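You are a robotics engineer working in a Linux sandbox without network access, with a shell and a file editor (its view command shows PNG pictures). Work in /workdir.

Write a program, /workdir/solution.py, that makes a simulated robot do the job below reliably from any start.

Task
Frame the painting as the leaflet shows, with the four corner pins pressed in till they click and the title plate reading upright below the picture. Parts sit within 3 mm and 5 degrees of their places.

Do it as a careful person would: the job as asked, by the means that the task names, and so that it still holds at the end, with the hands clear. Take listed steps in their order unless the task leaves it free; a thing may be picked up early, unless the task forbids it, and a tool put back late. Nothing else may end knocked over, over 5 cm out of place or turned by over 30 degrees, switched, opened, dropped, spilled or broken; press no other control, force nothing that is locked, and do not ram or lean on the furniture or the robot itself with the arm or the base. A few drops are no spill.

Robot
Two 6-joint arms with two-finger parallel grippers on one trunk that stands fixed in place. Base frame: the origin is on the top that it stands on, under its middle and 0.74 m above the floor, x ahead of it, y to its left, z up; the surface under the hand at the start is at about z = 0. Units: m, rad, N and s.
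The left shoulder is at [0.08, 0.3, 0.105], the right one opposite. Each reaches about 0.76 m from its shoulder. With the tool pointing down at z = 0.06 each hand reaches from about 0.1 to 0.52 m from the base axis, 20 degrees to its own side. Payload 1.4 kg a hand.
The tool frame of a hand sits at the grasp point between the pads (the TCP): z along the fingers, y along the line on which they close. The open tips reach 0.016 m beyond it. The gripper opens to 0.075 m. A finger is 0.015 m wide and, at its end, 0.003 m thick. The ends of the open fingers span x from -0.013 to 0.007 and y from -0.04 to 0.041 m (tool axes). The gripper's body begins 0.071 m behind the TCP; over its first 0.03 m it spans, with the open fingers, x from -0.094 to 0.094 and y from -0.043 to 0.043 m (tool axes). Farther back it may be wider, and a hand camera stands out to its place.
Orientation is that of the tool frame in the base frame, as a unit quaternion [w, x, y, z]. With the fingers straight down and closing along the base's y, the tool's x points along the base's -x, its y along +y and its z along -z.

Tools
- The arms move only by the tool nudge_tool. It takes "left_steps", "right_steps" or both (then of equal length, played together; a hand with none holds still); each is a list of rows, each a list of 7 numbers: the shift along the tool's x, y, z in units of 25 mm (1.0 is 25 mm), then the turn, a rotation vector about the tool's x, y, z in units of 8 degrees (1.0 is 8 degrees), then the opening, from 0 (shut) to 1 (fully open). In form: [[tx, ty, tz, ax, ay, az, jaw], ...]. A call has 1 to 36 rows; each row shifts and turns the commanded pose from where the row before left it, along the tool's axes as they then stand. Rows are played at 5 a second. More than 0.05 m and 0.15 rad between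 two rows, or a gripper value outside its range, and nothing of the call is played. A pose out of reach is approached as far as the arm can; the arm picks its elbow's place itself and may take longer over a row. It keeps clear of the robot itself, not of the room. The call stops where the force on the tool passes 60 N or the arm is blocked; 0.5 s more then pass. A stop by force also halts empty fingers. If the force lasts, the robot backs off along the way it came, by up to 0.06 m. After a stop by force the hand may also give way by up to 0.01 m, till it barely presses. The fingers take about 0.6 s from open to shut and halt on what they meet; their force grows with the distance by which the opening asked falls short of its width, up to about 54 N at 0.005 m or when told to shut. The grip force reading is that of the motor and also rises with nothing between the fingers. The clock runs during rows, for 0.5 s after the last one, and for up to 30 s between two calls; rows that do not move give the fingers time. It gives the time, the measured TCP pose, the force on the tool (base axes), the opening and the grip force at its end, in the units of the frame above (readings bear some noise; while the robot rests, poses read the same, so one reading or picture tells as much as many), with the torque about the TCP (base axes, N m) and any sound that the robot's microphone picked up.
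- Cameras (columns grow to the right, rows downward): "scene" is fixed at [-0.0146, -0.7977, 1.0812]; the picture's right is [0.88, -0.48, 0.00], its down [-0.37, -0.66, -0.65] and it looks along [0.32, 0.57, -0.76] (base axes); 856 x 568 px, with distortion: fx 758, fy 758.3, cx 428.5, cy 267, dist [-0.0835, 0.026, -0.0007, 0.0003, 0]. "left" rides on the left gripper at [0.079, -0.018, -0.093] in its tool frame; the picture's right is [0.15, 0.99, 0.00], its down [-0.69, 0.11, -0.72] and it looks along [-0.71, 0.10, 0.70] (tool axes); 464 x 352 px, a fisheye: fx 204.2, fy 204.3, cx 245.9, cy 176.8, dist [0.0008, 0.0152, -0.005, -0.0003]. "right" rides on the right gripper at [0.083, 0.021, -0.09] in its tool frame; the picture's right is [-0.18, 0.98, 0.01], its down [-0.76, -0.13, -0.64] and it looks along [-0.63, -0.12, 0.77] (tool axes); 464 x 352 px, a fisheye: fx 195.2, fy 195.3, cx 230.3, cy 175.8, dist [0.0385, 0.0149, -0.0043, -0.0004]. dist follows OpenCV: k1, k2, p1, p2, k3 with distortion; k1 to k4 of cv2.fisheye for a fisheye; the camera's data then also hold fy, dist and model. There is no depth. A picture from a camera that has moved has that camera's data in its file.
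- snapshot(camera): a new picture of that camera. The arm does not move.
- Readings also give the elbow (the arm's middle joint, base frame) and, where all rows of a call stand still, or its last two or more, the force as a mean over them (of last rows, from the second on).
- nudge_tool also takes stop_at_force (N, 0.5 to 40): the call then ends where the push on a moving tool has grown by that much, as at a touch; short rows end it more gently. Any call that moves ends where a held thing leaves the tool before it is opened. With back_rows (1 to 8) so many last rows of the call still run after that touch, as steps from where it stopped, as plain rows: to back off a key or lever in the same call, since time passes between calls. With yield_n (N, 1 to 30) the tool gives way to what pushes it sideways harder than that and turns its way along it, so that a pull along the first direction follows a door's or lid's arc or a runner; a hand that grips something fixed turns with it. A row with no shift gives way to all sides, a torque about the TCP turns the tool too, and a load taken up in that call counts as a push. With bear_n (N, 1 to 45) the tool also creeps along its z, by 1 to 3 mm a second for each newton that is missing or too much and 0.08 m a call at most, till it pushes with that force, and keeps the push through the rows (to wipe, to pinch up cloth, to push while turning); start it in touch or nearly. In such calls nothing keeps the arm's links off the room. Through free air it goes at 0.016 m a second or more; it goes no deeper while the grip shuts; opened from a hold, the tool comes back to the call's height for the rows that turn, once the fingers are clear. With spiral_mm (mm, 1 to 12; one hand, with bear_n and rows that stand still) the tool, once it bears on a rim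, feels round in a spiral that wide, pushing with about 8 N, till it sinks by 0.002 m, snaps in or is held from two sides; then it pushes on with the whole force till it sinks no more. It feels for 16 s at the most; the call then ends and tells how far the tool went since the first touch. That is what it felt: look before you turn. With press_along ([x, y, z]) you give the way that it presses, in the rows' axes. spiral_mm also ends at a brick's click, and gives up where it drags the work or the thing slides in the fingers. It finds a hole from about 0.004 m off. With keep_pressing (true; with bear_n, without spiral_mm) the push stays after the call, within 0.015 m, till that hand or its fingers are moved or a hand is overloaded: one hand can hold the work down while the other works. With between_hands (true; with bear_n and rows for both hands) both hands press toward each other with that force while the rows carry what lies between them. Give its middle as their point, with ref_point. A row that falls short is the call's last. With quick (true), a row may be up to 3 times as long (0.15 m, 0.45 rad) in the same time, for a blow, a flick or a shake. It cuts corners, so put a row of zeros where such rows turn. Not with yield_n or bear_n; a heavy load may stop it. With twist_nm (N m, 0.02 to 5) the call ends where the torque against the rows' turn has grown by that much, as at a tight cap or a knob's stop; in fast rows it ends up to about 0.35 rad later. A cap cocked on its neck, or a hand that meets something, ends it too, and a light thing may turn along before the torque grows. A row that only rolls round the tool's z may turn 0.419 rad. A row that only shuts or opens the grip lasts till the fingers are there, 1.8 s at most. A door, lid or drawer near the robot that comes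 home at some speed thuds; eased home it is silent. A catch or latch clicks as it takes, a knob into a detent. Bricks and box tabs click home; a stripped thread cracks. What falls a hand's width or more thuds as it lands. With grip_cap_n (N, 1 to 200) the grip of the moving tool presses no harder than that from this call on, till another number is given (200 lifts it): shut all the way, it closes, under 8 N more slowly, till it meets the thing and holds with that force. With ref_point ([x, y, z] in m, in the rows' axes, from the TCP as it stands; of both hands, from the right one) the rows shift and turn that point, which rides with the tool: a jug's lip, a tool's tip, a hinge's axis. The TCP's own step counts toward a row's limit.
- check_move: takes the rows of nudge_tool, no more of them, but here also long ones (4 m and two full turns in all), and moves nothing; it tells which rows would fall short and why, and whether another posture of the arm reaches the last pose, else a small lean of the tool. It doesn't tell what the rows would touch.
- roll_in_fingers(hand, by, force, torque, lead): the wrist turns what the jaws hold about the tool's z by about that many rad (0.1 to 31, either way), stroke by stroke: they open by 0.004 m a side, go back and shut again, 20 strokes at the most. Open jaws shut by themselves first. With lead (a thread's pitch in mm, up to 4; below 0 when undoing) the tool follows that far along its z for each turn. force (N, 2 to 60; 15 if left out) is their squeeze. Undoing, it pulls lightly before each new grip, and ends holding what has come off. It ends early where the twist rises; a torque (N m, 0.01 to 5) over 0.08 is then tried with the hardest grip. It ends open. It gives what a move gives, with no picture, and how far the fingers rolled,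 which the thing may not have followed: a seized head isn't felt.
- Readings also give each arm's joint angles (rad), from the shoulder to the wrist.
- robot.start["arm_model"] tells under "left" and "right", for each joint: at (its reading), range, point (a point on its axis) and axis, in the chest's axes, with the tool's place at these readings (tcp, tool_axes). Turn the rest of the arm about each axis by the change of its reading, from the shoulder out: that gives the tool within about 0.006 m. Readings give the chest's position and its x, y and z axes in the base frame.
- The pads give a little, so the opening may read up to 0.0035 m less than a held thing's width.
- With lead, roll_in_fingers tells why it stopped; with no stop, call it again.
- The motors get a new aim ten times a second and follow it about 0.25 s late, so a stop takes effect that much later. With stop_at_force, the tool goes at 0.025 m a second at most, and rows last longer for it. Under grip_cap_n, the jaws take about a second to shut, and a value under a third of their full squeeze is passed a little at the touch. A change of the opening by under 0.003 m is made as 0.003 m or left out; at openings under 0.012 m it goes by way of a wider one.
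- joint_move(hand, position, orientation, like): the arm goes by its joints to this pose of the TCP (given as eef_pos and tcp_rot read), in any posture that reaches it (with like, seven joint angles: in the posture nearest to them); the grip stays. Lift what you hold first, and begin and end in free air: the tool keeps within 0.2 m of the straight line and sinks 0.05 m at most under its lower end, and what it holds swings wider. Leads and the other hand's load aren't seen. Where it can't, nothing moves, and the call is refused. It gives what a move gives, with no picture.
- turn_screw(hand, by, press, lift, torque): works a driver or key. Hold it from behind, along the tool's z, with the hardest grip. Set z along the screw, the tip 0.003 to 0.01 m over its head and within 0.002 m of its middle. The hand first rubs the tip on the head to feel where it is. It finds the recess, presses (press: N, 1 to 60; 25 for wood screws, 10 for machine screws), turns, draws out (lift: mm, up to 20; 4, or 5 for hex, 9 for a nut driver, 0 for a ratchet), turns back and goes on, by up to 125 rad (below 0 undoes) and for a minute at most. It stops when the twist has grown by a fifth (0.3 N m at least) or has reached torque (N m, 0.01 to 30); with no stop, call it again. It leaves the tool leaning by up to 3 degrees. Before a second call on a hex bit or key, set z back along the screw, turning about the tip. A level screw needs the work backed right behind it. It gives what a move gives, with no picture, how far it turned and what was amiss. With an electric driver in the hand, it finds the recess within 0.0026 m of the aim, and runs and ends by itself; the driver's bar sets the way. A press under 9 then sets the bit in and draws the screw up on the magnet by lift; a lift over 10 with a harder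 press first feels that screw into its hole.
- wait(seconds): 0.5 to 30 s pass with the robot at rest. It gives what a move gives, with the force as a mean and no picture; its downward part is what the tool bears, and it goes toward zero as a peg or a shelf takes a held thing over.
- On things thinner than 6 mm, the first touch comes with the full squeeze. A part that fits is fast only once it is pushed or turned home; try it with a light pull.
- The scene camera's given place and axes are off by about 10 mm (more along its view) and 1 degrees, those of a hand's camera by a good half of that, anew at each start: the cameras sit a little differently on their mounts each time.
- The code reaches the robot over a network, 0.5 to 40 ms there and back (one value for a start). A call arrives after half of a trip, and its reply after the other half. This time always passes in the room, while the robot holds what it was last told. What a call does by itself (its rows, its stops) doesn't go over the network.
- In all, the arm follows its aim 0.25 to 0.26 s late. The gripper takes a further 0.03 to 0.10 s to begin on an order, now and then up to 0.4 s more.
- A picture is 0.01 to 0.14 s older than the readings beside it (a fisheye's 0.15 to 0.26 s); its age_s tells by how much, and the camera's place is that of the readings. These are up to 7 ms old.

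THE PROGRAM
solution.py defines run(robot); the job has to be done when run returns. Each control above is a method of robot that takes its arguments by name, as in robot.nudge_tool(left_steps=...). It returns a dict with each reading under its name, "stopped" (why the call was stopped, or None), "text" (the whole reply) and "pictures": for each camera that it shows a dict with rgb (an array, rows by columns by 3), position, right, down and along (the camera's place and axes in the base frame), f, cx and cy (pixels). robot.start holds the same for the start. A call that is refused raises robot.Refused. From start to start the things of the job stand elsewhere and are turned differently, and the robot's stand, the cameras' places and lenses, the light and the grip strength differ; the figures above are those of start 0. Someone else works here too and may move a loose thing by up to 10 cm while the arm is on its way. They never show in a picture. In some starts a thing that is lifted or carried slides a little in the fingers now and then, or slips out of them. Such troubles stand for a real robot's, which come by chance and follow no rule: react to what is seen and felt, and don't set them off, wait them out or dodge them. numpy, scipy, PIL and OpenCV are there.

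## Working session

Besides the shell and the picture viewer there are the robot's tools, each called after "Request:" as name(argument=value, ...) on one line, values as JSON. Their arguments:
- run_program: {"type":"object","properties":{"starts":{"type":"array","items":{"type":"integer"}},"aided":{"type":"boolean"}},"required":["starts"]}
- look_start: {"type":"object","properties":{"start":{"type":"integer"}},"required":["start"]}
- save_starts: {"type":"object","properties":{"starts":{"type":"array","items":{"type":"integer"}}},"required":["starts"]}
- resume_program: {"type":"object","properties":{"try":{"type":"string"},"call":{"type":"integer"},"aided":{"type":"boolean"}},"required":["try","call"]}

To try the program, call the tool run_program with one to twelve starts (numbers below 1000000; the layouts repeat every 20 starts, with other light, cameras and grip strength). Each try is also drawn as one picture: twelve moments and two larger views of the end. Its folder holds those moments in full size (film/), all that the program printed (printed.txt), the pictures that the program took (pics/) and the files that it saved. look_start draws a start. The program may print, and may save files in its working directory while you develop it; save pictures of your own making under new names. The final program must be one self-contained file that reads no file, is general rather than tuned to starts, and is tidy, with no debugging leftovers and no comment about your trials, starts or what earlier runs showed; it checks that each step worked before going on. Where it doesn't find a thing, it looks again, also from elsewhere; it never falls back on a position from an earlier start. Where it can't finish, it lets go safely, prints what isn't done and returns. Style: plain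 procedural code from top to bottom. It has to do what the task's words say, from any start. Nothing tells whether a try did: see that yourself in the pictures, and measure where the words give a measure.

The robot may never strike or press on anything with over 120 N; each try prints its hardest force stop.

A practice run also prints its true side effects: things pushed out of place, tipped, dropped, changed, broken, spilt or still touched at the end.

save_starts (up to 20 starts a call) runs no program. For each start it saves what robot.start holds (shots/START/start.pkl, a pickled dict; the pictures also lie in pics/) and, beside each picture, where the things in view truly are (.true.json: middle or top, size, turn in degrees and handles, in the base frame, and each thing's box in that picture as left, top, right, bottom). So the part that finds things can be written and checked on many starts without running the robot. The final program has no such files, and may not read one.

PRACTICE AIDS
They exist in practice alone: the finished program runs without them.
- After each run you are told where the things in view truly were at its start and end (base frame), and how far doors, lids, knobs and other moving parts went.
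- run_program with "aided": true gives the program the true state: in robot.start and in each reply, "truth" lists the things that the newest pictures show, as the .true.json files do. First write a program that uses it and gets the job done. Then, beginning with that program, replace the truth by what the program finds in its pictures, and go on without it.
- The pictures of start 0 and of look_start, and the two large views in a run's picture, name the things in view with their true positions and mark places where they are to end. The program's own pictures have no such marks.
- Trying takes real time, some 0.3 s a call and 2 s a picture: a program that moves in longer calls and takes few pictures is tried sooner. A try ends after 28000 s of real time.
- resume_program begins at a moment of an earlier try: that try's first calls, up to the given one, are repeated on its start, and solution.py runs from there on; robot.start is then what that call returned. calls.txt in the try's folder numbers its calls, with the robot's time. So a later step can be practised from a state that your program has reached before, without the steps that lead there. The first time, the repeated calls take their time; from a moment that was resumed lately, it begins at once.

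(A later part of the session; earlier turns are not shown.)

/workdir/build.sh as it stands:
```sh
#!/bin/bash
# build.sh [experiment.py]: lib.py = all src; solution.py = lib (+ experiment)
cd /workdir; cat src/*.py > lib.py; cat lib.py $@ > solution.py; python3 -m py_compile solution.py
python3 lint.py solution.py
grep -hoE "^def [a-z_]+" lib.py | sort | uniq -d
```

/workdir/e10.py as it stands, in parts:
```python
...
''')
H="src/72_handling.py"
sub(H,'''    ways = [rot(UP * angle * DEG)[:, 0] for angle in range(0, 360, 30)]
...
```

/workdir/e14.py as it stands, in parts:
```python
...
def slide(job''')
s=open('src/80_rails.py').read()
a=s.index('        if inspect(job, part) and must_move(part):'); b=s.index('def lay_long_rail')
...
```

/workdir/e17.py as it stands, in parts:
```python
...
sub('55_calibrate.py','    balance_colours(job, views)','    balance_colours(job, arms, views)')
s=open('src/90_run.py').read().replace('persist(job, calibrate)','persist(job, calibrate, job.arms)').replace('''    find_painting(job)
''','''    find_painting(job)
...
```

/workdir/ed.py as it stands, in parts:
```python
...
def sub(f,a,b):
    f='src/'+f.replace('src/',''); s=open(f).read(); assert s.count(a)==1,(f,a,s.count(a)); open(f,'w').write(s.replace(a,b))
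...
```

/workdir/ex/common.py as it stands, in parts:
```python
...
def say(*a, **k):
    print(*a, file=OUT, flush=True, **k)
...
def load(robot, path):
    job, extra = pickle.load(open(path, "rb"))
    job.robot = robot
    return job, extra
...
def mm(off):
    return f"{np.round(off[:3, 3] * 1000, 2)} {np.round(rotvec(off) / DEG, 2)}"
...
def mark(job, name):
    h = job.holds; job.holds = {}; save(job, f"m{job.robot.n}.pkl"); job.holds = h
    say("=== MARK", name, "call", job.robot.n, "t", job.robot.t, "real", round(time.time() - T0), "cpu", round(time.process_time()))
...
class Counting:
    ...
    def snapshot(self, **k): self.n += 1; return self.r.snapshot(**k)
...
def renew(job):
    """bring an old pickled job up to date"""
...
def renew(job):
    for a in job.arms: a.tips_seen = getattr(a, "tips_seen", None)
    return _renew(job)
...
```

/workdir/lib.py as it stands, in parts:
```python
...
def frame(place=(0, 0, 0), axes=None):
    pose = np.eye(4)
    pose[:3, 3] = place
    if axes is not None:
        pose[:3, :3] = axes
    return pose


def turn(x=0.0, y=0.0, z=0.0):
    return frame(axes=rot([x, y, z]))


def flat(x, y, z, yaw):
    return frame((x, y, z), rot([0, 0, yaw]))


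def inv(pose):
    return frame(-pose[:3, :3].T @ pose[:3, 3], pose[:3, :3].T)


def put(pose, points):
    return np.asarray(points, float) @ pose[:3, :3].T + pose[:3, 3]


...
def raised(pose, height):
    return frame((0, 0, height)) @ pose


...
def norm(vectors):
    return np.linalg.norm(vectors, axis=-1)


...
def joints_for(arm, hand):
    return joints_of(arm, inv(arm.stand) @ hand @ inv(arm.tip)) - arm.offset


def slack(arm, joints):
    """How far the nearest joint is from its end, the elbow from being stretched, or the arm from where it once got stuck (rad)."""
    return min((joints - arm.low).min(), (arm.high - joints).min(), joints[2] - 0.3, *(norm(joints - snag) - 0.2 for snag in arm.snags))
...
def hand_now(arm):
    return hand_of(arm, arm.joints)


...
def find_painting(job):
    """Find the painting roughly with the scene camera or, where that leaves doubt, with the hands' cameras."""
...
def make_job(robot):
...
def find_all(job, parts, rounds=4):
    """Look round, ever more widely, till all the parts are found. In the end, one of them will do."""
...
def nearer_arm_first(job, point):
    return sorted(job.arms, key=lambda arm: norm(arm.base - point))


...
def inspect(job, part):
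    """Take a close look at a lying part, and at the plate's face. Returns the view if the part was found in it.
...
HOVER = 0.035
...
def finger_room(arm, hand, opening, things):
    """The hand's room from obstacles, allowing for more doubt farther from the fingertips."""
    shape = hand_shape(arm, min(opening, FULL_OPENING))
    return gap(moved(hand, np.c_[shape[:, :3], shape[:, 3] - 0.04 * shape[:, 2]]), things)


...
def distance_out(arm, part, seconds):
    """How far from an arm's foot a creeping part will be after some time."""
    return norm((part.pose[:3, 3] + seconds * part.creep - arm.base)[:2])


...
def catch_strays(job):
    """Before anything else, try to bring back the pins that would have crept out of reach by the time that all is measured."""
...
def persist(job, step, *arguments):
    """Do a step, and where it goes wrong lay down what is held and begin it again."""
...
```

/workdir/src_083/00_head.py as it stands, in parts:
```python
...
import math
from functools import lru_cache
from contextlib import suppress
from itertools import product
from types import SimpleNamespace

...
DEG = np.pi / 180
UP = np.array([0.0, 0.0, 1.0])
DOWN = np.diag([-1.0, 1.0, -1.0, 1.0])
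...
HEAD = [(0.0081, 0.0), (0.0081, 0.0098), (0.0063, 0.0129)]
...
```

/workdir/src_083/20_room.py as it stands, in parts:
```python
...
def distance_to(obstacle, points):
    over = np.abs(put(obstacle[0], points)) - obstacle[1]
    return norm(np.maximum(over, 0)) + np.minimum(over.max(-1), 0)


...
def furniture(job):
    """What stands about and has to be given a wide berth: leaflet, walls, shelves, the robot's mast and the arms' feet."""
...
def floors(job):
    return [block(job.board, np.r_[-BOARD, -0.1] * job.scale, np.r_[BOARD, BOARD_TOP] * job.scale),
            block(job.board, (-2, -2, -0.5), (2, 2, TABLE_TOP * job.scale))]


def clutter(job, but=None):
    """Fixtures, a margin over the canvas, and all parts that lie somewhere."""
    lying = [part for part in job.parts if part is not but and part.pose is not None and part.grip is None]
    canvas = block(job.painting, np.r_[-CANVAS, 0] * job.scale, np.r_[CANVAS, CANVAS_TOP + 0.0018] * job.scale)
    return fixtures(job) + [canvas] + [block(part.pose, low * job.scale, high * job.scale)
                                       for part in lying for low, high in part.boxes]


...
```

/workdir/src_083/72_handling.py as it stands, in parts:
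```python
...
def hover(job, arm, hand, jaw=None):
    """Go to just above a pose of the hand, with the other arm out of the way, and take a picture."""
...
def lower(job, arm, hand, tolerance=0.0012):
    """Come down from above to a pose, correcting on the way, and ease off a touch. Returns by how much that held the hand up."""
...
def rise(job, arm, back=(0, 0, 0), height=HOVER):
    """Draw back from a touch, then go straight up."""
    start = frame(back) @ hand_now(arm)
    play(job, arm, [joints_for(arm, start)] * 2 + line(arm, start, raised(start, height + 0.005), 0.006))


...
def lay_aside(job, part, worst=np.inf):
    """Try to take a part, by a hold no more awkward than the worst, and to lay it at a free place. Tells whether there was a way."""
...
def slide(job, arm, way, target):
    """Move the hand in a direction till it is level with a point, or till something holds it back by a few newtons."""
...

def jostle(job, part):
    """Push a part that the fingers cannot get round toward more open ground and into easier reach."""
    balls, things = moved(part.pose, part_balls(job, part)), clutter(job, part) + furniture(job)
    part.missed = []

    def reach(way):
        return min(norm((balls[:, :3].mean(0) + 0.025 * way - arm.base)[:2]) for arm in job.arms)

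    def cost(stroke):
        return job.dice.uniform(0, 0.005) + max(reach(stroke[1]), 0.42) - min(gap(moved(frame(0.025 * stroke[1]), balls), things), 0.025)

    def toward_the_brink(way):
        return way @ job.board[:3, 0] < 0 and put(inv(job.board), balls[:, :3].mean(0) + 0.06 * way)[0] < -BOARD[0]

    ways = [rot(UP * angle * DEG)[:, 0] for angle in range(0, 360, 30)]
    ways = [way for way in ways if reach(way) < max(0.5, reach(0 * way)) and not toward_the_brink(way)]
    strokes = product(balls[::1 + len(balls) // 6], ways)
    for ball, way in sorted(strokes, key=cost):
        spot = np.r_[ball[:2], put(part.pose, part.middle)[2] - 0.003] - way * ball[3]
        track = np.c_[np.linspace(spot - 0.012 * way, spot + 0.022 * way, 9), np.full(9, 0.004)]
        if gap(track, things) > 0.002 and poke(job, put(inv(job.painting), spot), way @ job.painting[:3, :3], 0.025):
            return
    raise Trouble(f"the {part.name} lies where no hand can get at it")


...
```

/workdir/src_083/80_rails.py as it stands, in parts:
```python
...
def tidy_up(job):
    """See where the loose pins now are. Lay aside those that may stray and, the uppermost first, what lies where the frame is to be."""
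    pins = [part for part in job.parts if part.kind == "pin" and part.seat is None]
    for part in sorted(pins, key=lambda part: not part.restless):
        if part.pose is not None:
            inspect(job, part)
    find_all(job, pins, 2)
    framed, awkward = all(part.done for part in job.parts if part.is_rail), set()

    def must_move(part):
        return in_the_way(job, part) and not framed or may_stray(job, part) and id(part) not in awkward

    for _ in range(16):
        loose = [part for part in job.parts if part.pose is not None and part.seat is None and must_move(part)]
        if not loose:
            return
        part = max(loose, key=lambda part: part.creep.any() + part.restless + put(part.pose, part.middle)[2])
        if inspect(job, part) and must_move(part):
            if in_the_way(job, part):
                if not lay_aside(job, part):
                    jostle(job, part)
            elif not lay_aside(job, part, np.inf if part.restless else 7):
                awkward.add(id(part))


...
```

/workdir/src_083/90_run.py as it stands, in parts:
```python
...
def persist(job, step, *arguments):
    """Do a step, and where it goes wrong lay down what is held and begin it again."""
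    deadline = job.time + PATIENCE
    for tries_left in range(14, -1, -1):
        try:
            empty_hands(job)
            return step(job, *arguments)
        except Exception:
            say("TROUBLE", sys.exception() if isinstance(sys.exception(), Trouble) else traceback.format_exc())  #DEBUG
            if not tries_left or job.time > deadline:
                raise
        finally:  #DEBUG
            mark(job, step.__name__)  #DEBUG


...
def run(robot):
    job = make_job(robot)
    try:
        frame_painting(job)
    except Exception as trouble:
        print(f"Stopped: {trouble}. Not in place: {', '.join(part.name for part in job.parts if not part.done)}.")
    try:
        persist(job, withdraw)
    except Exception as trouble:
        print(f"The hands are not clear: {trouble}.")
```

```bash
cd /workdir && cat > e.py <<'EOF'
from ed import *
f="src/72_handling.py"
sub(f,'''def jostle(job, part):
''','''def rake(job, part):
    """Draw a pin in from the very end of an arm's reach with the flat of the shut fingers. Tells whether that was done."""
    head = put(part.pose, UP * HEAD[-1][1] / 2)
    arm = nearer_arm_first(job, head)[0]
    if part.kind != "pin" or norm((head - arm.base)[:2]) < 0.62:
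        return False
    level, things = flat(*head, math.atan2(*(head - arm.base)[1::-1])), clutter(job, part) + floors(job)
    beyond = np.clip(min(distance_to(thing, head) for thing in furniture(job)), 0.004, 0.018)
    for lean, roll in product(range(42, 67, 3), (-90, 90)):
        start, end = (level @ frame((x, 0, 0.002)) @ turn(y=-lean * DEG) @ turn(z=roll * DEG) @ DOWN @ frame((0.003, 0, 0))
                      for x in (beyond, -0.06))
        ease = min(slack(arm, joints_for(arm, hand)) for hand in (raised(start, HOVER), start, end))
        if ease > 0.1 + 0.015 * max(0, 57 - lean) and min(finger_room(arm, hand, 0, things) for hand in (start, end)) > 0.002:
            hover(job, arm, start, 0.0)
            lower(job, arm, start)
            say("  rake", lean, roll, head, round(beyond, 3), round(ease, 2), mm(hand_now(arm) @ inv(start)), arm.force, end="")  #DEBUG
            slide(job, arm, -level[:3, 0], end[:3, 3])
            say(((hand_now(arm) - end)[:3, 3] * 1000).round(1), arm.force)  #DEBUG
            part.pose = frame(-0.07 * level[:3, 0]) @ part.pose
            rise(job, arm)
            return True
    return False


def jostle(job, part):
''')
sub(f,'''    part.missed = []

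    def reach(way):''','''    part.missed = []
    if rake(job, part):
        return

    def reach(way):''')
sub("src/80_rails.py","elif not lay_aside(job, part, np.inf if part.restless else 7):","elif not (lay_aside(job, part, np.inf if part.restless else 7) or rake(job, part)):")
sub("src/00_head.py","from functools import lru_cache\nfrom contextlib import suppress\n","from contextlib import suppress\nfrom functools import lru_cache\n")
EOF
python3 e.py; sed -n '/^def fixtures/,/^def floors/p' src/20_room.py; cat > ex/p14.py <<'EOF'
def main(robot):
    job = make_job(robot)
    find_painting(job)
    catch_strays(job)
    persist(job, calibrate, job.arms)
    persist(job, survey)
    persist(job, tidy_up)
    for part in job.parts:
        if part.kind == "pin" and part.pose is not None:
            say("pin", part.pose[:3, 3], part.pose[:3, 2], distance_out(job.arms[1], part, 0))
            if distance_out(job.arms[1], part, 0) > 0.62 and inspect(job, part):
                jostle(job, part)
                if inspect(job, part): say("now", part.pose[:3, 3], part.pose[:3, 2], distance_out(job.arms[1], part, 0))
    persist(job, withdraw)
EOF
./build.sh ex/common.py ex/p14.py
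```

```text
def fixtures(job):
    """The painting and the two holder blocks on the board."""
    return [block(pose, np.multiply(low, job.scale), np.multiply(high, job.scale))
            for pose, (low, high) in zip([job.painting] * 2 + [job.board] * 2, FIXTURES)]


def floors(job):
```

Request:
run_program(starts=[606,406])

```text
start 606: the program ran to its end; ended at 276 s after 113 calls; force stops 0; side effects: none; picture: runs/085_start606/film.png
truly, at the start (base frame, m): drilled frame rail middle [0.353, 0.298, 0.004], turned 5.0 degrees; long frame rail middle [0.376, 0.23, 0.004], turned -168.0 degrees; short frame rail middle [0.309, -0.257, 0.004], turned 1.0 degrees; short frame rail middle [0.276, -0.416, 0.004], turned -113.0 degrees; title plate middle [0.297, 0.347, 0.004], turned 167.0 degrees; corner pin middle [0.572, -0.473, 0.0], turned -82.0 degrees; corner pin middle [0.634, -0.387, 0.0], turned 170.0 degrees; corner pin middle [0.437, -0.303, 0.004], turned 162.0 degrees; corner pin middle [0.382, -0.318, 0.003], turned 18.0 degrees; mounted painting middle [0.394, -0.005, 0.002], turned -84.0 degrees; framing board middle [0.394, -0.005, 0.008], turned -84.0 degrees; framing leaflet middle [0.657, 0.023, 0.119], turned -84.0 degrees
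truly, at the end (base frame, m): drilled frame rail middle [0.353, 0.298, 0.004], turned 5.0 degrees; long frame rail middle [0.376, 0.23, 0.004], turned -168.0 degrees; short frame rail middle [0.309, -0.257, 0.004], turned 1.0 degrees; short frame rail middle [0.276, -0.416, 0.004], turned -113.0 degrees; title plate middle [0.297, 0.347, 0.004], turned 167.0 degrees; corner pin middle [0.489, -0.273, 0.003], turned -176.0 degrees; corner pin middle [0.634, -0.387, 0.0], turned 170.0 degrees; corner pin middle [0.437, -0.303, 0.004], turned 162.0 degrees; corner pin middle [0.382, -0.318, 0.003], turned 18.0 degrees; framing board middle [0.394, -0.005, 0.008], turned -84.0 degrees

start 406: the program ran to its end; ended at 363 s after 142 calls; force stops 0; side effects: none; picture: runs/085_start406/film.png
truly, at the start (base frame, m): drilled frame rail middle [0.353, 0.298, 0.004], turned 5.0 degrees; long frame rail middle [0.376, 0.23, 0.004], turned -168.0 degrees; short frame rail middle [0.309, -0.257, 0.004], turned 1.0 degrees; short frame rail middle [0.276, -0.416, 0.004], turned -113.0 degrees; title plate middle [0.297, 0.347, 0.004], turned 167.0 degrees; corner pin middle [0.591, -0.433, 0.0], turned -79.0 degrees; corner pin middle [0.662, -0.359, 0.0], turned -3.0 degrees; corner pin middle [0.439, -0.304, 0.004], turned 69.0 degrees; corner pin middle [0.38, -0.319, 0.004], turned 96.0 degrees; mounted painting middle [0.394, -0.005, 0.002], turned -84.0 degrees; framing board middle [0.394, -0.005, 0.008], turned -84.0 degrees; framing leaflet middle [0.657, 0.023, 0.119], turned -84.0 degrees
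truly, at the end (base frame, m): drilled frame rail middle [0.353, 0.298, 0.004], turned 5.0 degrees; long frame rail middle [0.376, 0.23, 0.004], turned -168.0 degrees; short frame rail middle [0.309, -0.257, 0.004], turned 1.0 degrees; short frame rail middle [0.276, -0.416, 0.004], turned -113.0 degrees; title plate middle [0.297, 0.347, 0.004], turned 167.0 degrees; corner pin middle [0.164, -0.093, 0.0], turned 107.0 degrees; corner pin middle [0.439, -0.304, 0.004], turned 69.0 degrees; corner pin middle [0.38, -0.319, 0.004], turned 96.0 degrees; framing board middle [0.394, -0.005, 0.008], turned -84.0 degrees; mounted painting middle [0.394, -0.005, 0.002], turned -84.0 degrees
```

```bash
cd /workdir && for s in 606 406; do echo "--- $s"; cut -c1-190 runs/085_start$s/out.txt; done; head -14 runs/084_start606/calls.txt | tr '\n' ';'
```

```text
--- 606
calibrated 2 0.9553 [0.4 0.4 0.1 0.5 0.5 0.3] [False, True]
t 10.2
stray? 20.4 5.3 [ 0.5778 -0.4754 -0.0013] [ 0.9877  0.1563 -0.0035] 0.89 [-0. -0. -0.]
stray? 20.4 5.3 [ 0.6336 -0.3846 -0.0012] [0.073  0.9973 0.0031] 0.85 [0. 0. 0.]
stray? 20.4 5.3 [ 0.4346 -0.3107  0.0023] [-0.3009 -0.9536 -0.0032] 0.84 [-0. -0. -0.]
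calibrated 20 0.9653 [0.5 0.5 0.8 0.4 0.8 0.5] [True, True]
=== MARK calibrate call 51 t 107.6 real 99 cpu 22
=== MARK survey call 74 t 173.3 real 159 cpu 41
clear corner pin [ 0.402  0.199 -0.005] [-1. -0. -0.] 7 7.5 None
clear corner pin [ 0.486  0.131 -0.005] [-1.  0.  0.] 7 2.4 11.4
take corner pin right score 0.83 [-1.7   2.06 -3.98] [ 1.29 -0.03  1.77] cost 11.4 [ 0.58  0.12 -0.81]
  down [ 0.01  0.   -0.19] [0.17 0.69 0.11] 2 0.0  opening 0.0147 0.0156 [0.78 0.1  0.55] [0.13 0.79 0.15]
  in hand 0.68 [0.65 0.35 0.49] [0.03 0.35 0.09] 0.0147
  creep [-0.1 -2.1 -1. ] 4.6 4
=== MARK tidy_up call 110 t 268.5 real 234 cpu 52
pin [ 0.4895 -0.2831  0.004 ] [ 0.049  -0.9988  0.0077] 0.4297480913823583
pin [ 0.6358 -0.3856  0.0006] [ 0.1734  0.9848 -0.0027] 0.5820762107908661
pin [ 0.3836 -0.3244  0.0045] [ 0.3175 -0.9483 -0.0024] 0.32437543578947686
pin [ 0.436  -0.309   0.0044] [-0.2986 -0.9544 -0.0012] 0.37599945001974494
=== MARK withdraw call 113 t 276.5 real 238 cpu 52
--- 406
calibrated 2 0.969 [0.3 0.5 0.2 0.2 0.7 0.5] [False, True]
t 9.1
stray? 17.2 4.0 [ 0.667  -0.3067  0.0022] [-0.0518  0.9987 -0.0029] 0.9 [-0.14  2.73  0.  ]
stray? 17.2 4.0 [ 0.6497 -0.4277  0.0015] [0.9824 0.1869 0.0004] 0.88 [1.74 0.33 0.  ]
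catch 21.1 [-0.7074 -0.     -0.7068] 0.77 [ 0.6556 -0.4249  0.0009] [-0.9  1.6 -0.6]
  opening 0.0044 27.8 0.619
  bare None
   ? ok  in hand 0.5 [-0.37 -0.1  -0.11] [ 0.   -0.02  0.02] 0.0044
   ? ok  creep [-0.   0.1  0. ] 4.6 15
calibrated 20 0.9666 [0.5 0.7 0.5 0.4 0.5 0.6] [True, True]
=== MARK calibrate call 85 t 192.6 real 203 cpu 41
=== MARK survey call 106 t 249.1 real 257 cpu 59
=== MARK tidy_up call 139 t 351.1 real 333 cpu 76
pin [ 0.4386 -0.309   0.0037] [-0.2889 -0.9574 -0.0009] 0.37869421883973414
pin [ 0.1678 -0.0919 -0.0001] [ 0.9474  0.3201 -0.0005] 0.23435062984999658
pin [ 0.382  -0.3261  0.0038] [ 0.3339 -0.9426 -0.0023] 0.3230831892965397
=== MARK withdraw call 142 t 362.7 real 339 cpu 76
1 0.0 s snapshot;2 6.1 s nudge_tool;3 6.1 s snapshot;4 10.0 s nudge_tool;5 10.0 s snapshot;6 14.8 s nudge_tool;7 14.8 s snapshot;8 19.2 s nudge_tool;9 19.2 s snapshot;10 23.1 s nudge_tool;11 29.8 s nudge_tool;12 29.8 s snapshot;13 33.3 s nudge_tool;14 33.3 s snapshot;
```

```bash
cd /workdir && ls runs/085_start406/film/ | tr '\n' ' '; ls runs/085_start406/pics | grep png | tr '\n' ' '; python3 - <<'EOF'
import cv2,glob,numpy as np
fs=sorted(glob.glob('runs/085_start406/film/*.png')+glob.glob('runs/085_start406/film/*.jpg'))[:12]
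ims=[cv2.imread(f) for f in fs]; print(ims[0].shape)
h,w=ims[0].shape[:2]
c=[cv2.resize(i[int(.12*h):int(.72*h),int(.55*w):int(.95*w)],(400,400)) for i in ims[:6]]
cv2.imwrite('v/a.png',np.uint8(255*(np.vstack([np.hstack(c[:3]),np.hstack(c[3:6])])/255)**.7))
EOF
```

```text
00_0s.png 01_13s.png 02_35s.png 03_59s.png 04_87s.png 05_110s.png 06_134s.png 07_161s.png 08_207s.png 09_270s.png 10_323s.png 11_363s.png 000_left.png 000_right.png 000_scene.png 001_scene.png 004_right.png 006_right.png 009_right.png 011_right.png 014_right.png 026_right.png 028_right.png 031_right.png 034_right.png 037_right.png 043_right.png 054_right.png 056_right.png 061_left.png 063_left.png 066_left.png 068_left.png 071_left.png 073_left.png 076_left.png 078_left.png 081_left.png 083_left.png 087_right.png 090_right.png 092_right.png 094_right.png 097_right.png 099_right.png 101_right.png 104_right.png 106_right.png 108_right.png 111_right.png 113_right.png 115_right.png 118_right.png 120_right.png 124_left.png 126_left.png 128_left.png 131_left.png 133_left.png 137_right.png 139_right.png 142_right.png 144_right.png 146_right.png 148_right.png 150_right.png 153_right.png 155_right.png 157_right.png 161_right.png 163_right.png 165_right.png 168_right.png 171_right.png (400, 640, 3)
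```

View /workdir/v/a.png

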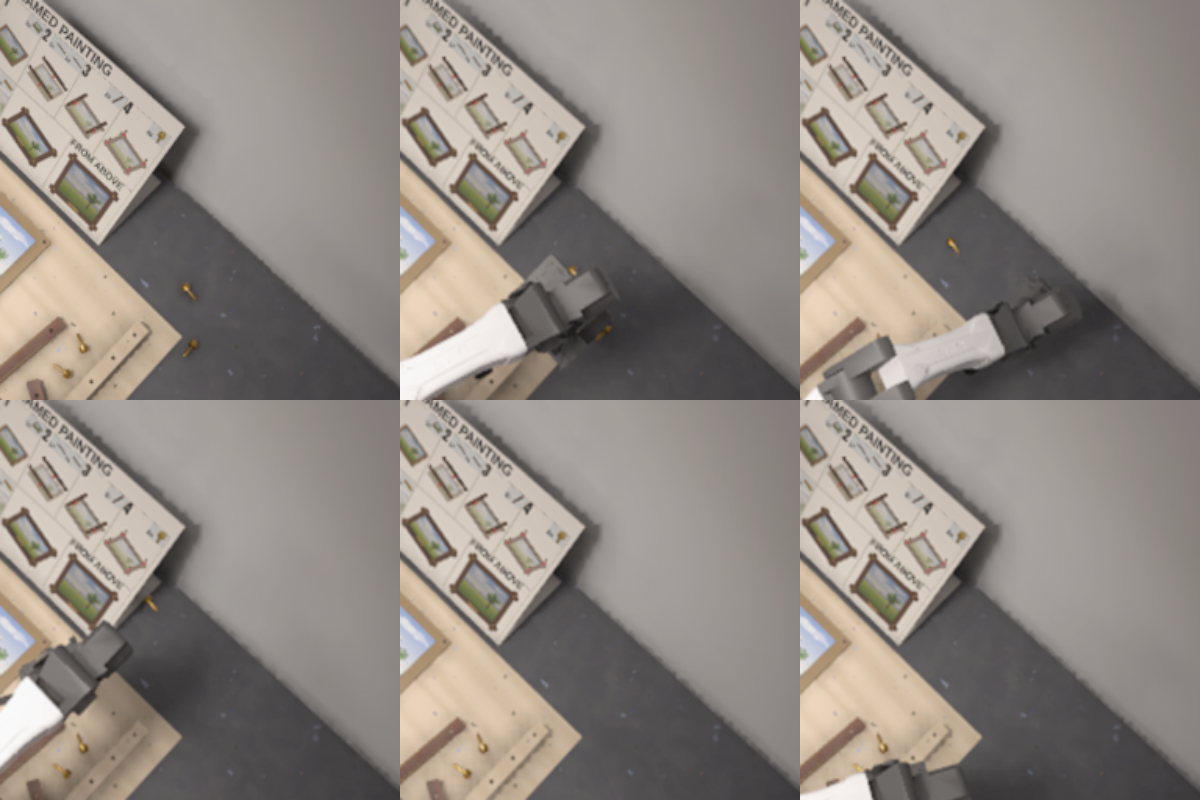

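```bash
cd /workdir && cat > ex/p15.py <<'EOF'
CALL = 110
def shove(job, part, r):
    arm = job.arms[1]
    head = put(part.pose, UP * 0.004)
    level = flat(*head, math.atan2(*(head - arm.base)[1::-1]))
    d = r - norm((head - arm.base)[:2])
    start, end = (level @ frame((x, 0, -0.001)) @ turn(y=-54 * DEG) @ turn(z=90 * DEG) @ DOWN for x in (-0.02, d - 0.008))
    hover(job, arm, start, 0.0); lower(job, arm, start); slide(job, arm, level[:3, 0], end[:3, 3]); rise(job, arm, -0.01 * level[:3, 0])
    part.pose = frame(d * level[:3, 0]) @ part.pose
def where(job, part):
    for _ in range(2):
        find_all(job, [part])
        if inspect(job, part): break
    say("now", part.pose[:3, 3], part.pose[:3, 2], round(distance_out(job.arms[1], part, 0), 3), part.creep); tell(job, "pin")
    return distance_out(job.arms[1], part, 0)
def tell(job, name):
    say("   truth", [(t["centre"], t["yaw"]) for t in job.robot.snapshot(camera="right")["truth"] if name in t["name"] and t["centre"][0] > 0.55])
def main(robot):
    job, _ = load(robot, "/workdir/runs/085_start606/m110.pkl"); renew(job)
    part = max((p for p in job.parts if p.kind == "pin"), key=lambda p: p.pose[0, 3])
    for goal in (0.685, 0.705):
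        for _ in range(4):
            if where(job, part) > goal - 0.012: break
            shove(job, part, goal)
        mark(job, "far")
        for _ in range(4):
            jostle(job, part)
            if where(job, part) < 0.63: break
EOF
./build.sh ex/common.py ex/p15.py
```

```text
(no output)
```

Request:
resume_program(try="085_start606", call=110, aided=true)

```text
start 606: the program ran to its end; ended at 499 s after 118 calls; force stops 0; side effects: none; picture: runs/086_start606/film.png
truly, at the start (base frame, m): drilled frame rail middle [0.353, 0.298, 0.004], turned 5.0 degrees; long frame rail middle [0.376, 0.23, 0.004], turned -168.0 degrees; short frame rail middle [0.309, -0.257, 0.004], turned 1.0 degrees; short frame rail middle [0.276, -0.416, 0.004], turned -113.0 degrees; title plate middle [0.297, 0.347, 0.004], turned 167.0 degrees; corner pin middle [0.572, -0.473, 0.0], turned -82.0 degrees; corner pin middle [0.634, -0.387, 0.0], turned 170.0 degrees; corner pin middle [0.437, -0.303, 0.004], turned 162.0 degrees; corner pin middle [0.382, -0.318, 0.003], turned 18.0 degrees; mounted painting middle [0.394, -0.005, 0.002], turned -84.0 degrees; framing board middle [0.394, -0.005, 0.008], turned -84.0 degrees; framing leaflet middle [0.657, 0.023, 0.119], turned -84.0 degrees
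truly, at the end (base frame, m): drilled frame rail middle [0.353, 0.298, 0.004], turned 5.0 degrees; long frame rail middle [0.376, 0.23, 0.004], turned -168.0 degrees; short frame rail middle [0.309, -0.257, 0.004], turned 1.0 degrees; short frame rail middle [0.276, -0.416, 0.004], turned -113.0 degrees; title plate middle [0.297, 0.347, 0.004], turned 167.0 degrees; corner pin middle [0.489, -0.273, 0.003], turned -176.0 degrees; corner pin middle [0.614, -0.375, 0.0], turned -8.0 degrees; corner pin middle [0.437, -0.304, 0.004], turned 162.0 degrees; corner pin middle [0.382, -0.318, 0.003], turned 18.0 degrees; framing leaflet middle [0.657, 0.023, 0.119], turned -84.0 degrees; framing board middle [0.394, -0.005, 0.008], turned -84.0 degrees
```

```bash
cd /workdir && cut -c1-220 runs/086*/out.txt
```

```text
now [ 0.637  -0.3851  0.0007] [ 0.1734  0.9848 -0.0076] 0.583 [0. 0. 0.]
   truth [([0.634, -0.387, 0.0], 170.0)]
now [ 0.7407 -0.4038  0.0008] [ 0.1464  0.9892 -0.0022] 0.688 [0. 0. 0.]
   truth [([0.738, -0.402, 0.0], -8.0)]
=== MARK far call 138 t 328.4 real 197 cpu 2
   ? ok  rake 51 -90 [ 0.7417 -0.3974  0.0008] 0.018 0.26 [ 0.49 -0.08  1.85] [ 0.11 -0.01  0.02] [-3.    0.85  2.15][0.4 1.2 1.2] [ 6.36 -1.17 -0.36]
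  creep [-0.  0.  0.] 4.7 9
now [ 0.6671 -0.3856  0.0003] [ 0.1588  0.9873 -0.0057] 0.613 [0. 0. 0.]
   truth [([0.663, -0.388, 0.0], 172.0)]
now [ 0.6674 -0.3878  0.0008] [ 0.1346  0.9909 -0.0047] 0.614 [0. 0. 0.]
   truth [([0.663, -0.388, 0.0], 172.0)]
now [ 0.7613 -0.398   0.0006] [0.1224 0.9925 0.0003] 0.708 [0. 0. 0.]
   truth [([0.756, -0.399, 0.0], 173.0)]
=== MARK far call 182 t 419.8 real 260 cpu 5
   ? ok  rake 54 -90 [ 0.7621 -0.3916  0.0006] 0.004 0.32 [  6.44  -3.72 -53.63] [-0.54 -4.23  0.15] [ 7.82 -1.46  3.31][-0.3  1.2  5.3] [ 6.47 -0.73  2.47]
now [ 0.6949 -0.3856  0.0005] [0.1504 0.9886 0.0004] 0.641 [0. 0. 0.]
   truth [([0.692, -0.386, 0.0], -7.0)]
   ? ok  rake 42 -90 [ 0.6958 -0.3792  0.0005] 0.018 0.43 [ 0.87  0.46 -3.97] [-0.05 -0.28 -0.06] [-8.92  2.07  0.55][-2.   1.6 -1.8] [ 6.48 -0.84 -0.36]
  creep [-0.9  0.3  0. ] 4.3 10
now [ 0.6161 -0.3722  0.0004] [ 0.1425  0.9897 -0.0089] 0.561 [0. 0. 0.]
   truth [([0.614, -0.375, 0.0], -8.0)]
```

```bash
cd /workdir && cat > e.py <<'EOF'
from ed import *
sub("src/90_run.py","""        except Exception:
            say(""","""        except Exception as trouble:
            say(""")
sub("src/90_run.py","""                raise
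""","""                raise
            print(f"Beginning the step again: {trouble}.")
""")
EOF
python3 e.py; python3 final.py && python3 lint.py solution.py x; python3 -m py_compile solution.py; awk 'length>140' solution.py | wc -l; cp solution.py final_087.py; cp -r src src_087; diff final_084.py solution.py
```

```text
unused globals {'run'}
unused in liking {'target'}
unused attributes set()
0
3d2
< from functools import lru_cache
4a4
> from functools import lru_cache
2098a2099,2120
> def rake(job, part):
>     """Draw a pin in from the very end of an arm's reach with the flat of the shut fingers. Tells whether that was done."""
>     head = put(part.pose, UP * HEAD[-1][1] / 2)
>     arm = nearer_arm_first(job, head)[0]
>     if part.kind != "pin" or norm((head - arm.base)[:2]) < 0.62:
>         return False
>     level, things = flat(*head, math.atan2(*(head - arm.base)[1::-1])), clutter(job, part) + floors(job)
>     beyond = np.clip(min(distance_to(thing, head) for thing in furniture(job)), 0.004, 0.018)
>     for lean, roll in product(range(42, 67, 3), (-90, 90)):
>         start, end = (level @ frame((x, 0, 0.002)) @ turn(y=-lean * DEG) @ turn(z=roll * DEG) @ DOWN @ frame((0.003, 0, 0))
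>                       for x in (beyond, -0.06))
>         ease = min(slack(arm, joints_for(arm, hand)) for hand in (raised(start, HOVER), start, end))
>         if ease > 0.1 + 0.015 * max(0, 57 - lean) and min(finger_room(arm, hand, 0, things) for hand in (start, end)) > 0.002:
>             hover(job, arm, start, 0.0)
>             lower(job, arm, start)
>             slide(job, arm, -level[:3, 0], end[:3, 3])
>             part.pose = frame(-0.07 * level[:3, 0]) @ part.pose
>             rise(job, arm)
>             return True
>     return False
> 
> 
2102a2125,2126
>     if rake(job, part):
>         return
2305c2329
<             elif not lay_aside(job, part, np.inf if part.restless else 7):
---
>             elif not (lay_aside(job, part, np.inf if part.restless else 7) or rake(job, part)):
2692c2716
<         except Exception:
---
>         except Exception as trouble:
2694a2719
>             print(f"Beginning the step again: {trouble}.")
```

Request:
run_program(starts=[611,612,613,614,615,616,617,618,619,620])

```text
start 611: the program ran to its end; ended at 1932 s after 858 calls; force stops 0; side effects: none; picture: runs/087_start611/film.png
truly, at the start (base frame, m): drilled frame rail middle [0.349, 0.335, 0.008], turned 7.0 degrees; long frame rail middle [0.349, 0.402, 0.008], turned 8.0 degrees; short frame rail middle [0.2, -0.083, 0.008], turned 156.0 degrees; short frame rail middle [0.5, -0.159, 0.008], turned 160.0 degrees; title plate middle [0.398, 0.483, 0.007], turned -110.0 degrees; corner pin middle [0.429, -0.324, 0.007], turned -140.0 degrees; corner pin middle [0.344, -0.123, 0.007], turned 52.0 degrees; corner pin middle [0.451, -0.084, 0.007], turned -160.0 degrees; corner pin middle [0.349, -0.326, 0.007], turned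 -168.0 degrees; mounted painting middle [0.346, 0.102, 0.005], turned -88.0 degrees; framing board middle [0.346, 0.102, 0.012], turned -88.0 degrees; framing leaflet middle [0.616, 0.111, 0.128], turned -88.0 degrees
truly, at the end (base frame, m): drilled frame rail middle [0.244, 0.098, 0.017], turned -87.0 degrees; long frame rail middle [0.447, 0.109, 0.017], turned -87.0 degrees; short frame rail middle [0.353, -0.028, 0.017], turned 3.0 degrees; short frame rail middle [0.338, 0.235, 0.017], turned 3.0 degrees; title plate middle [0.244, 0.098, 0.026], turned -87.0 degrees; corner pin middle [0.25, -0.033, 0.02], turned -149.0 degrees; corner pin middle [0.454, -0.023, 0.02], turned -38.0 degrees; corner pin middle [0.236, 0.23, 0.02], turned -136.0 degrees; corner pin middle [0.44, 0.241, 0.021], turned 164.0 degrees; mounted painting middle [0.345, 0.104, 0.005], turned -87.0 degrees; framing board middle [0.346, 0.102, 0.012], turned -88.0 degrees; framing leaflet middle [0.616, 0.111, 0.128], turned -88.0 degrees

start 612: the program ran to its end; ended at 1818 s after 837 calls; force stops 0; side effects: none; picture: runs/087_start612/film.png
truly, at the start (base frame, m): drilled frame rail middle [0.251, 0.166, 0.007], turned 178.0 degrees; long frame rail middle [0.481, 0.232, 0.007], turned 157.0 degrees; short frame rail middle [0.339, -0.257, 0.007], turned 175.0 degrees; short frame rail middle [0.276, -0.294, 0.007], turned 172.0 degrees; title plate middle [0.362, 0.41, 0.002], turned 168.0 degrees; corner pin middle [0.191, -0.328, 0.006], turned 93.0 degrees; corner pin middle [0.235, -0.428, 0.006], turned -11.0 degrees; corner pin middle [0.18, -0.398, 0.006], turned 149.0 degrees; corner pin middle [0.282, -0.195, 0.006], turned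 -97.0 degrees; framing board middle [0.35, -0.032, 0.011], turned -93.0 degrees; mounted painting middle [0.35, -0.032, 0.004], turned -93.0 degrees; framing leaflet middle [0.614, -0.045, 0.12], turned -93.0 degrees
truly, at the end (base frame, m): drilled frame rail middle [0.252, -0.027, 0.015], turned 87.0 degrees; long frame rail middle [0.45, -0.037, 0.015], turned 87.0 degrees; short frame rail middle [0.358, 0.096, 0.015], turned 177.0 degrees; short frame rail middle [0.344, -0.16, 0.015], turned 177.0 degrees; title plate middle [0.252, -0.027, 0.025], turned -93.0 degrees; corner pin middle [0.245, -0.155, 0.018], turned 122.0 degrees; corner pin middle [0.258, 0.101, 0.018], turned -149.0 degrees; corner pin middle [0.442, -0.165, 0.018], turned 138.0 degrees; framing board middle [0.35, -0.032, 0.011], turned -93.0 degrees; mounted painting middle [0.35, -0.032, 0.004], turned -93.0 degrees
Beginning the step again: the right arm has no free way.
Beginning the step again: the right arm has no free way.
Beginning the step again: the right arm has no free way.
Beginning the step again: the right arm has no free way.

start 613: the program ran to its end; ended at 1663 s after 768 calls; force stops 0; side effects: none; picture: runs/087_start613/film.png
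truly, at the start (base frame, m): drilled frame rail middle [0.41, 0.274, 0.004], turned 172.0 degrees; long frame rail middle [0.396, 0.23, 0.004], turned 174.0 degrees; short frame rail middle [0.357, -0.191, 0.004], turned 173.0 degrees; short frame rail middle [0.31, -0.305, 0.004], turned -8.0 degrees; title plate middle [0.381, 0.383, 0.003], turned -88.0 degrees; corner pin middle [0.501, -0.408, -0.001], turned -171.0 degrees; corner pin middle [0.259, -0.43, -0.001], turned 154.0 degrees; corner pin middle [0.212, -0.359, 0.003], turned 135.0 degrees; corner pin middle [0.46, -0.342, 0.003], turned -39.0 degrees; framing board middle [0.387, -0.006, 0.007], turned -97.0 degrees; mounted painting middle [0.387, -0.006, 0.001], turned -97.0 degrees; framing leaflet middle [0.652, -0.03, 0.119], turned -96.0 degrees
truly, at the end (base frame, m): drilled frame rail middle [0.293, 0.01, 0.012], turned 83.0 degrees; long frame rail middle [0.484, -0.013, 0.012], turned 83.0 degrees; short frame rail middle [0.404, 0.121, 0.012], turned 173.0 degrees; short frame rail middle [0.373, -0.125, 0.012], turned -7.0 degrees; title plate middle [0.293, 0.009, 0.021], turned -97.0 degrees; corner pin middle [0.468, -0.136, 0.015], turned -94.0 degrees; corner pin middle [0.278, -0.113, 0.015], turned 127.0 degrees; corner pin middle [0.499, 0.11, 0.015], turned 93.0 degrees; corner pin middle [0.308, 0.133, 0.015], turned -34.0 degrees; framing board middle [0.387, -0.006, 0.007], turned -97.0 degrees

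start 614: the program ran to its end; ended at 6628 s after 2309 calls; force stops 0; side effects: frame pin0 on the floor; picture: runs/087_start614/film.png
truly, at the start (base frame, m): drilled frame rail middle [0.33, 0.34, 0.009], turned 179.0 degrees; long frame rail middle [0.407, 0.446, 0.009], turned -5.0 degrees; short frame rail middle [0.365, -0.059, 0.009], turned 175.0 degrees; short frame rail middle [0.41, -0.16, 0.009], turned 1.0 degrees; title plate middle [0.502, 0.485, 0.008], turned -175.0 degrees; corner pin middle [0.312, -0.097, 0.008], turned 105.0 degrees; corner pin middle [0.224, -0.16, 0.008], turned -52.0 degrees; corner pin middle [0.429, -0.252, 0.008], turned -95.0 degrees; corner pin middle [0.203, -0.106, 0.008], turned -115.0 degrees; mounted painting middle [0.383, 0.155, 0.006], turned -95.0 degrees; framing board middle [0.383, 0.155, 0.013], turned -95.0 degrees; framing leaflet middle [0.646, 0.133, 0.127], turned -95.0 degrees
truly, at the end (base frame, m): drilled frame rail middle [0.285, 0.168, 0.018], turned 86.0 degrees; long frame rail middle [0.485, 0.152, 0.018], turned 86.0 degrees; short frame rail middle [0.375, 0.031, 0.018], turned 176.0 degrees; short frame rail middle [0.395, 0.289, 0.018], turned -4.0 degrees; title plate middle [0.501, 0.491, 0.008], turned -174.0 degrees; corner pin middle [0.295, 0.296, 0.021], turned 148.0 degrees; corner pin middle [0.275, 0.038, 0.021], turned -143.0 degrees; mounted painting middle [0.385, 0.16, 0.006], turned -94.0 degrees; framing board middle [0.385, 0.159, 0.013], turned -94.0 degrees
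Beginning the step again: the long rail does not lie along the canvas.
Beginning the step again: the long rail slipped out of the fingers.
Beginning the step again: the left arm would meet the robot's body.
Beginning the step again: the corner pin slipped out of the fingers.
Beginning the step again: the right arm would meet the robot's body.
Beginning the step again: the corner pin was not found.
Beginning the step again: the corner pin was not found.
Beginning the step again: the corner pin was not found.
Beginning the step again: the corner pin was not found.
Beginning the step again: the corner pin was not found.
Beginning the step again: the corner pin was not found.
Beginning the step again: the corner pin was not found.
Beginning the step again: the corner pin was not found.
Beginning the step again: the corner pin was not found.
Stopped: the corner pin was not found. Not in place: title plate, corner pin.

start 615: the program ran to its end; ended at 1948 s after 899 calls; force stops 0; side effects: none; picture: runs/087_start615/film.png
truly, at the start (base frame, m): drilled frame rail middle [0.502, 0.576, 0.008], turned -5.0 degrees; long frame rail middle [0.429, 0.517, 0.008], turned 176.0 degrees; short frame rail middle [0.398, 0.076, 0.008], turned 171.0 degrees; short frame rail middle [0.219, -0.121, 0.007], turned 142.0 degrees; title plate middle [0.432, 0.476, 0.008], turned 3.0 degrees; corner pin middle [0.524, 0.116, 0.008], turned 173.0 degrees; corner pin middle [0.557, 0.047, 0.008], turned 5.0 degrees; corner pin middle [0.429, -0.117, 0.008], turned -152.0 degrees; corner pin middle [0.24, 0.098, 0.008], turned -139.0 degrees; mounted painting middle [0.412, 0.297, 0.006], turned -94.0 degrees; framing board middle [0.412, 0.297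, 0.012], turned -94.0 degrees
truly, at the end (base frame, m): drilled frame rail middle [0.314, 0.304, 0.017], turned 86.0 degrees; long frame rail middle [0.51, 0.29, 0.017], turned 86.0 degrees; short frame rail middle [0.403, 0.169, 0.017], turned 176.0 degrees; short frame rail middle [0.421, 0.424, 0.017], turned 176.0 degrees; title plate middle [0.314, 0.303, 0.026], turned -94.0 degrees; corner pin middle [0.519, 0.416, 0.02], turned 117.0 degrees; corner pin middle [0.501, 0.163, 0.02], turned 164.0 degrees; corner pin middle [0.323, 0.43, 0.02], turned 44.0 degrees; corner pin middle [0.305, 0.177, 0.02], turned -77.0 degrees; mounted painting middle [0.412, 0.297, 0.006], turned -94.0 degrees; framing board middle [0.412, 0.297, 0.012], turned -94.0 degrees; framing leaflet middle [0.675, 0.276, 0.124], turned -94.0 degrees

start 616: the program ran to its end; ended at 2062 s after 925 calls; force stops 0; side effects: none; picture: runs/087_start616/film.png
truly, at the start (base frame, m): drilled frame rail middle [0.476, 0.31, 0.006], turned 180.0 degrees; long frame rail middle [0.375, 0.231, 0.006], turned -178.0 degrees; short frame rail middle [0.396, -0.248, 0.006], turned -180.0 degrees; short frame rail middle [0.442, -0.318, 0.006], turned 3.0 degrees; title plate middle [0.343, 0.361, 0.008], turned 148.0 degrees; corner pin middle [0.276, -0.328, 0.005], turned -36.0 degrees; corner pin middle [0.529, -0.18, 0.006], turned 106.0 degrees; corner pin middle [0.652, -0.391, 0.002], turned -168.0 degrees; corner pin middle [0.318, -0.438, 0.005], turned -17.0 degrees; framing board middle [0.407, -0.017, 0.01], turned -85.0 degrees; mounted painting middle [0.407, -0.017, 0.004], turned -85.0 degrees; framing leaflet middle [0.67, 0.004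, 0.119], turned -85.0 degrees
truly, at the end (base frame, m): drilled frame rail middle [0.309, -0.027, 0.015], turned 95.0 degrees; long frame rail middle [0.509, -0.009, 0.015], turned 95.0 degrees; short frame rail middle [0.398, 0.112, 0.015], turned -175.0 degrees; short frame rail middle [0.421, -0.147, 0.015], turned 5.0 degrees; title plate middle [0.309, -0.028, 0.024], turned -85.0 degrees; corner pin middle [0.32, -0.157, 0.018], turned 144.0 degrees; corner pin middle [0.52, -0.139, 0.018], turned -172.0 degrees; corner pin middle [0.297, 0.103, 0.018], turned 69.0 degrees; framing board middle [0.408, -0.017, 0.01], turned -85.0 degrees; mounted painting middle [0.409, -0.018, 0.004], turned -85.0 degrees
Beginning the step again: the right arm would meet the robot's body.

start 617: the program ran to its end; ended at 1916 s after 918 calls; force stops 0; side effects: none; picture: runs/087_start617/film.png
truly, at the start (base frame, m): drilled frame rail middle [0.335, 0.403, 0.007], turned -179.0 degrees; long frame rail middle [0.35, 0.323, 0.007], turned 2.0 degrees; short frame rail middle [0.209, -0.139, 0.007], turned 10.0 degrees; short frame rail middle [0.439, -0.195, 0.007], turned 6.0 degrees; title plate middle [0.447, 0.45, 0.007], turned 6.0 degrees; corner pin middle [0.223, -0.25, 0.007], turned 111.0 degrees; corner pin middle [0.508, -0.271, 0.007], turned 13.0 degrees; corner pin middle [0.318, -0.332, 0.003], turned 86.0 degrees; corner pin middle [0.451, -0.305, 0.007], turned -20.0 degrees; mounted painting middle [0.361, 0.102, 0.005], turned -87.0 degrees; framing board middle [0.361, 0.102, 0.011], turned -87.0 degrees; framing leaflet middle [0.624, 0.115, 0.119], turned -87.0 degrees
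truly, at the end (base frame, m): drilled frame rail middle [0.263, 0.098, 0.016], turned 93.0 degrees; long frame rail middle [0.461, 0.107, 0.016], turned -87.0 degrees; short frame rail middle [0.369, -0.024, 0.016], turned 3.0 degrees; short frame rail middle [0.356, 0.23, 0.016], turned -177.0 degrees; title plate middle [0.263, 0.097, 0.025], turned -87.0 degrees; corner pin middle [0.257, 0.225, 0.019], turned -61.0 degrees; corner pin middle [0.27, -0.03, 0.019], turned -173.0 degrees; corner pin middle [0.454, 0.235, 0.019], turned 52.0 degrees; corner pin middle [0.467, -0.02, 0.019], turned -37.0 degrees; mounted painting middle [0.362, 0.103, 0.005], turned -87.0 degrees; framing board middle [0.361, 0.102, 0.011], turned -87.0 degrees; framing leaflet middle [0.624, 0.115, 0.119], turned -87.0 degrees

start 618: the program ran to its end; ended at 2166 s after 998 calls; force stops 0; side effects: none; picture: runs/087_start618/film.png
truly, at the start (base frame, m): drilled frame rail middle [0.381, 0.27, 0.011], turned -5.0 degrees; long frame rail middle [0.371, 0.197, 0.011], turned 177.0 degrees; short frame rail middle [0.242, -0.231, 0.011], turned 6.0 degrees; short frame rail middle [0.344, -0.3, 0.011], turned 175.0 degrees; title plate middle [0.349, 0.367, 0.011], turned -66.0 degrees; corner pin middle [0.167, -0.344, 0.007], turned -172.0 degrees; corner pin middle [0.393, -0.239, 0.011], turned -61.0 degrees; corner pin middle [0.495, -0.091, 0.011], turned 72.0 degrees; corner pin middle [0.222, -0.426, 0.011], turned -130.0 degrees; framing board middle [0.359, -0.019, 0.015], turned -93.0 degrees; mounted painting middle [0.359, -0.019, 0.009], turned -93.0 degrees; framing leaflet middle [0.623, -0.034, 0.126], turned -93.0 degrees
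truly, at the end (base frame, m): drilled frame rail middle [0.264, -0.013, 0.02], turned -93.0 degrees; long frame rail middle [0.456, -0.023, 0.02], turned 87.0 degrees; short frame rail middle [0.367, 0.107, 0.02], turned 177.0 degrees; short frame rail middle [0.353, -0.142, 0.02], turned 177.0 degrees; title plate middle [0.264, -0.012, 0.029], turned -94.0 degrees; corner pin middle [0.449, -0.148, 0.023], turned -142.0 degrees; corner pin middle [0.463, 0.101, 0.023], turned -127.0 degrees; corner pin middle [0.271, 0.112, 0.023], turned 91.0 degrees; corner pin middle [0.257, -0.137, 0.023], turned -112.0 degrees; framing board middle [0.36, -0.019, 0.015], turned -93.0 degrees; mounted painting middle [0.36, -0.018, 0.009], turned -93.0 degrees

start 619: the program ran to its end; ended at 2199 s after 978 calls; force stops 0; side effects: none; picture: runs/087_start619/film.png
truly, at the start (base frame, m): drilled frame rail middle [0.216, 0.16, 0.008], turned -174.0 degrees; long frame rail middle [0.351, 0.268, 0.008], turned 5.0 degrees; short frame rail middle [0.462, -0.272, 0.008], turned 89.0 degrees; short frame rail middle [0.497, -0.441, 0.008], turned -174.0 degrees; title plate middle [0.316, 0.374, 0.007], turned -122.0 degrees; corner pin middle [0.173, -0.147, 0.007], turned 149.0 degrees; corner pin middle [0.319, -0.228, 0.007], turned 70.0 degrees; corner pin middle [0.172, -0.462, 0.007], turned 39.0 degrees; corner pin middle [0.414, -0.211, 0.007], turned 61.0 degrees; framing board middle [0.309, -0.033, 0.012], turned -86.0 degrees; mounted painting middle [0.309, -0.033, 0.005], turned -86.0 degrees; framing leaflet middle [0.572, -0.015, 0.122], turned -86.0 degrees
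truly, at the end (base frame, m): drilled frame rail middle [0.207, -0.04, 0.017], turned 94.0 degrees; long frame rail middle [0.411, -0.024, 0.017], turned -86.0 degrees; short frame rail middle [0.299, 0.1, 0.016], turned -176.0 degrees; short frame rail middle [0.319, -0.164, 0.016], turned -175.0 degrees; title plate middle [0.207, -0.041, 0.026], turned -86.0 degrees; corner pin middle [0.217, -0.172, 0.02], turned -119.0 degrees; corner pin middle [0.197, 0.092, 0.019], turned -145.0 degrees; corner pin middle [0.401, 0.107, 0.02], turned 46.0 degrees; corner pin middle [0.421, -0.157, 0.02], turned -75.0 degrees; framing board middle [0.308, -0.033, 0.012], turned -86.0 degrees; mounted painting middle [0.309, -0.033, 0.005], turned -86.0 degrees; book middle [0.47, 0.794, 0.241], turned -86.0 degrees
Beginning the step again: the short rail does not drop into the notches.
Beginning the step again: the right arm would meet the robot's body.

start 620: the program ran to its end; ended at 1946 s after 816 calls; force stops 0; side effects: none; picture: runs/087_start620/film.png
truly, at the start (base frame, m): drilled frame rail middle [0.417, 0.272, 0.015], turned 175.0 degrees; long frame rail middle [0.32, 0.245, 0.012], turned 163.0 degrees; short frame rail middle [0.409, -0.163, 0.012], turned -178.0 degrees; short frame rail middle [0.238, -0.25, 0.012], turned -176.0 degrees; title plate middle [0.517, 0.224, 0.011], turned -162.0 degrees; corner pin middle [0.584, -0.218, 0.008], turned -2.0 degrees; corner pin middle [0.332, -0.39, 0.008], turned -36.0 degrees; corner pin middle [0.558, -0.347, 0.012], turned 175.0 degrees; corner pin middle [0.474, -0.376, 0.008], turned 145.0 degrees; mounted painting middle [0.403, 0.045, 0.01], turned -88.0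 degrees; framing board middle [0.403, 0.045, 0.016], turned -88.0 degrees; framing leaflet middle [0.672, 0.054, 0.132], turned -89.0 degrees
truly, at the end (base frame, m): drilled frame rail middle [0.307, 0.042, 0.021], turned 92.0 degrees; long frame rail middle [0.501, 0.048, 0.021], turned -88.0 degrees; short frame rail middle [0.408, -0.08, 0.021], turned -178.0 degrees; short frame rail middle [0.4, 0.17, 0.021], turned 2.0 degrees; title plate middle [0.156, -0.091, 0.007], turned 115.0 degrees; corner pin middle [0.302, 0.167, 0.024], turned -47.0 degrees; corner pin middle [0.311, -0.084, 0.024], turned 154.0 degrees; corner pin middle [0.497, 0.174, 0.024], turned -99.0 degrees; mounted painting middle [0.404, 0.045, 0.01], turned -88.0 degrees
Beginning the step again: the corner pin lies where no hand can get at it.
Beginning the step again: the corner pin lies where no hand can get at it.
Beginning the step again: the corner pin lies where no hand can get at it.
Beginning the step again: the corner pin lies where no hand can get at it.
Beginning the step again: the corner pin lies where no hand can get at it.
Beginning the step again: the corner pin lies where no hand can get at it.
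Beginning the step again: the corner pin lies where no hand can get at it.
Beginning the step again: the corner pin lies where no hand can get at it.
Beginning the step again: the corner pin lies where no hand can get at it.
Beginning the step again: the corner pin lies where no hand can get at it.
Beginning the step again: the corner pin lies where no hand can get at it.
Beginning the step again: the corner pin lies where no hand can get at it.
Beginning the step again: the corner pin lies where no hand can get at it.
Beginning the step again: the corner pin lies where no hand can get at it.
Stopped: the corner pin lies where no hand can get at it. Not in place: title plate, corner pin.
```

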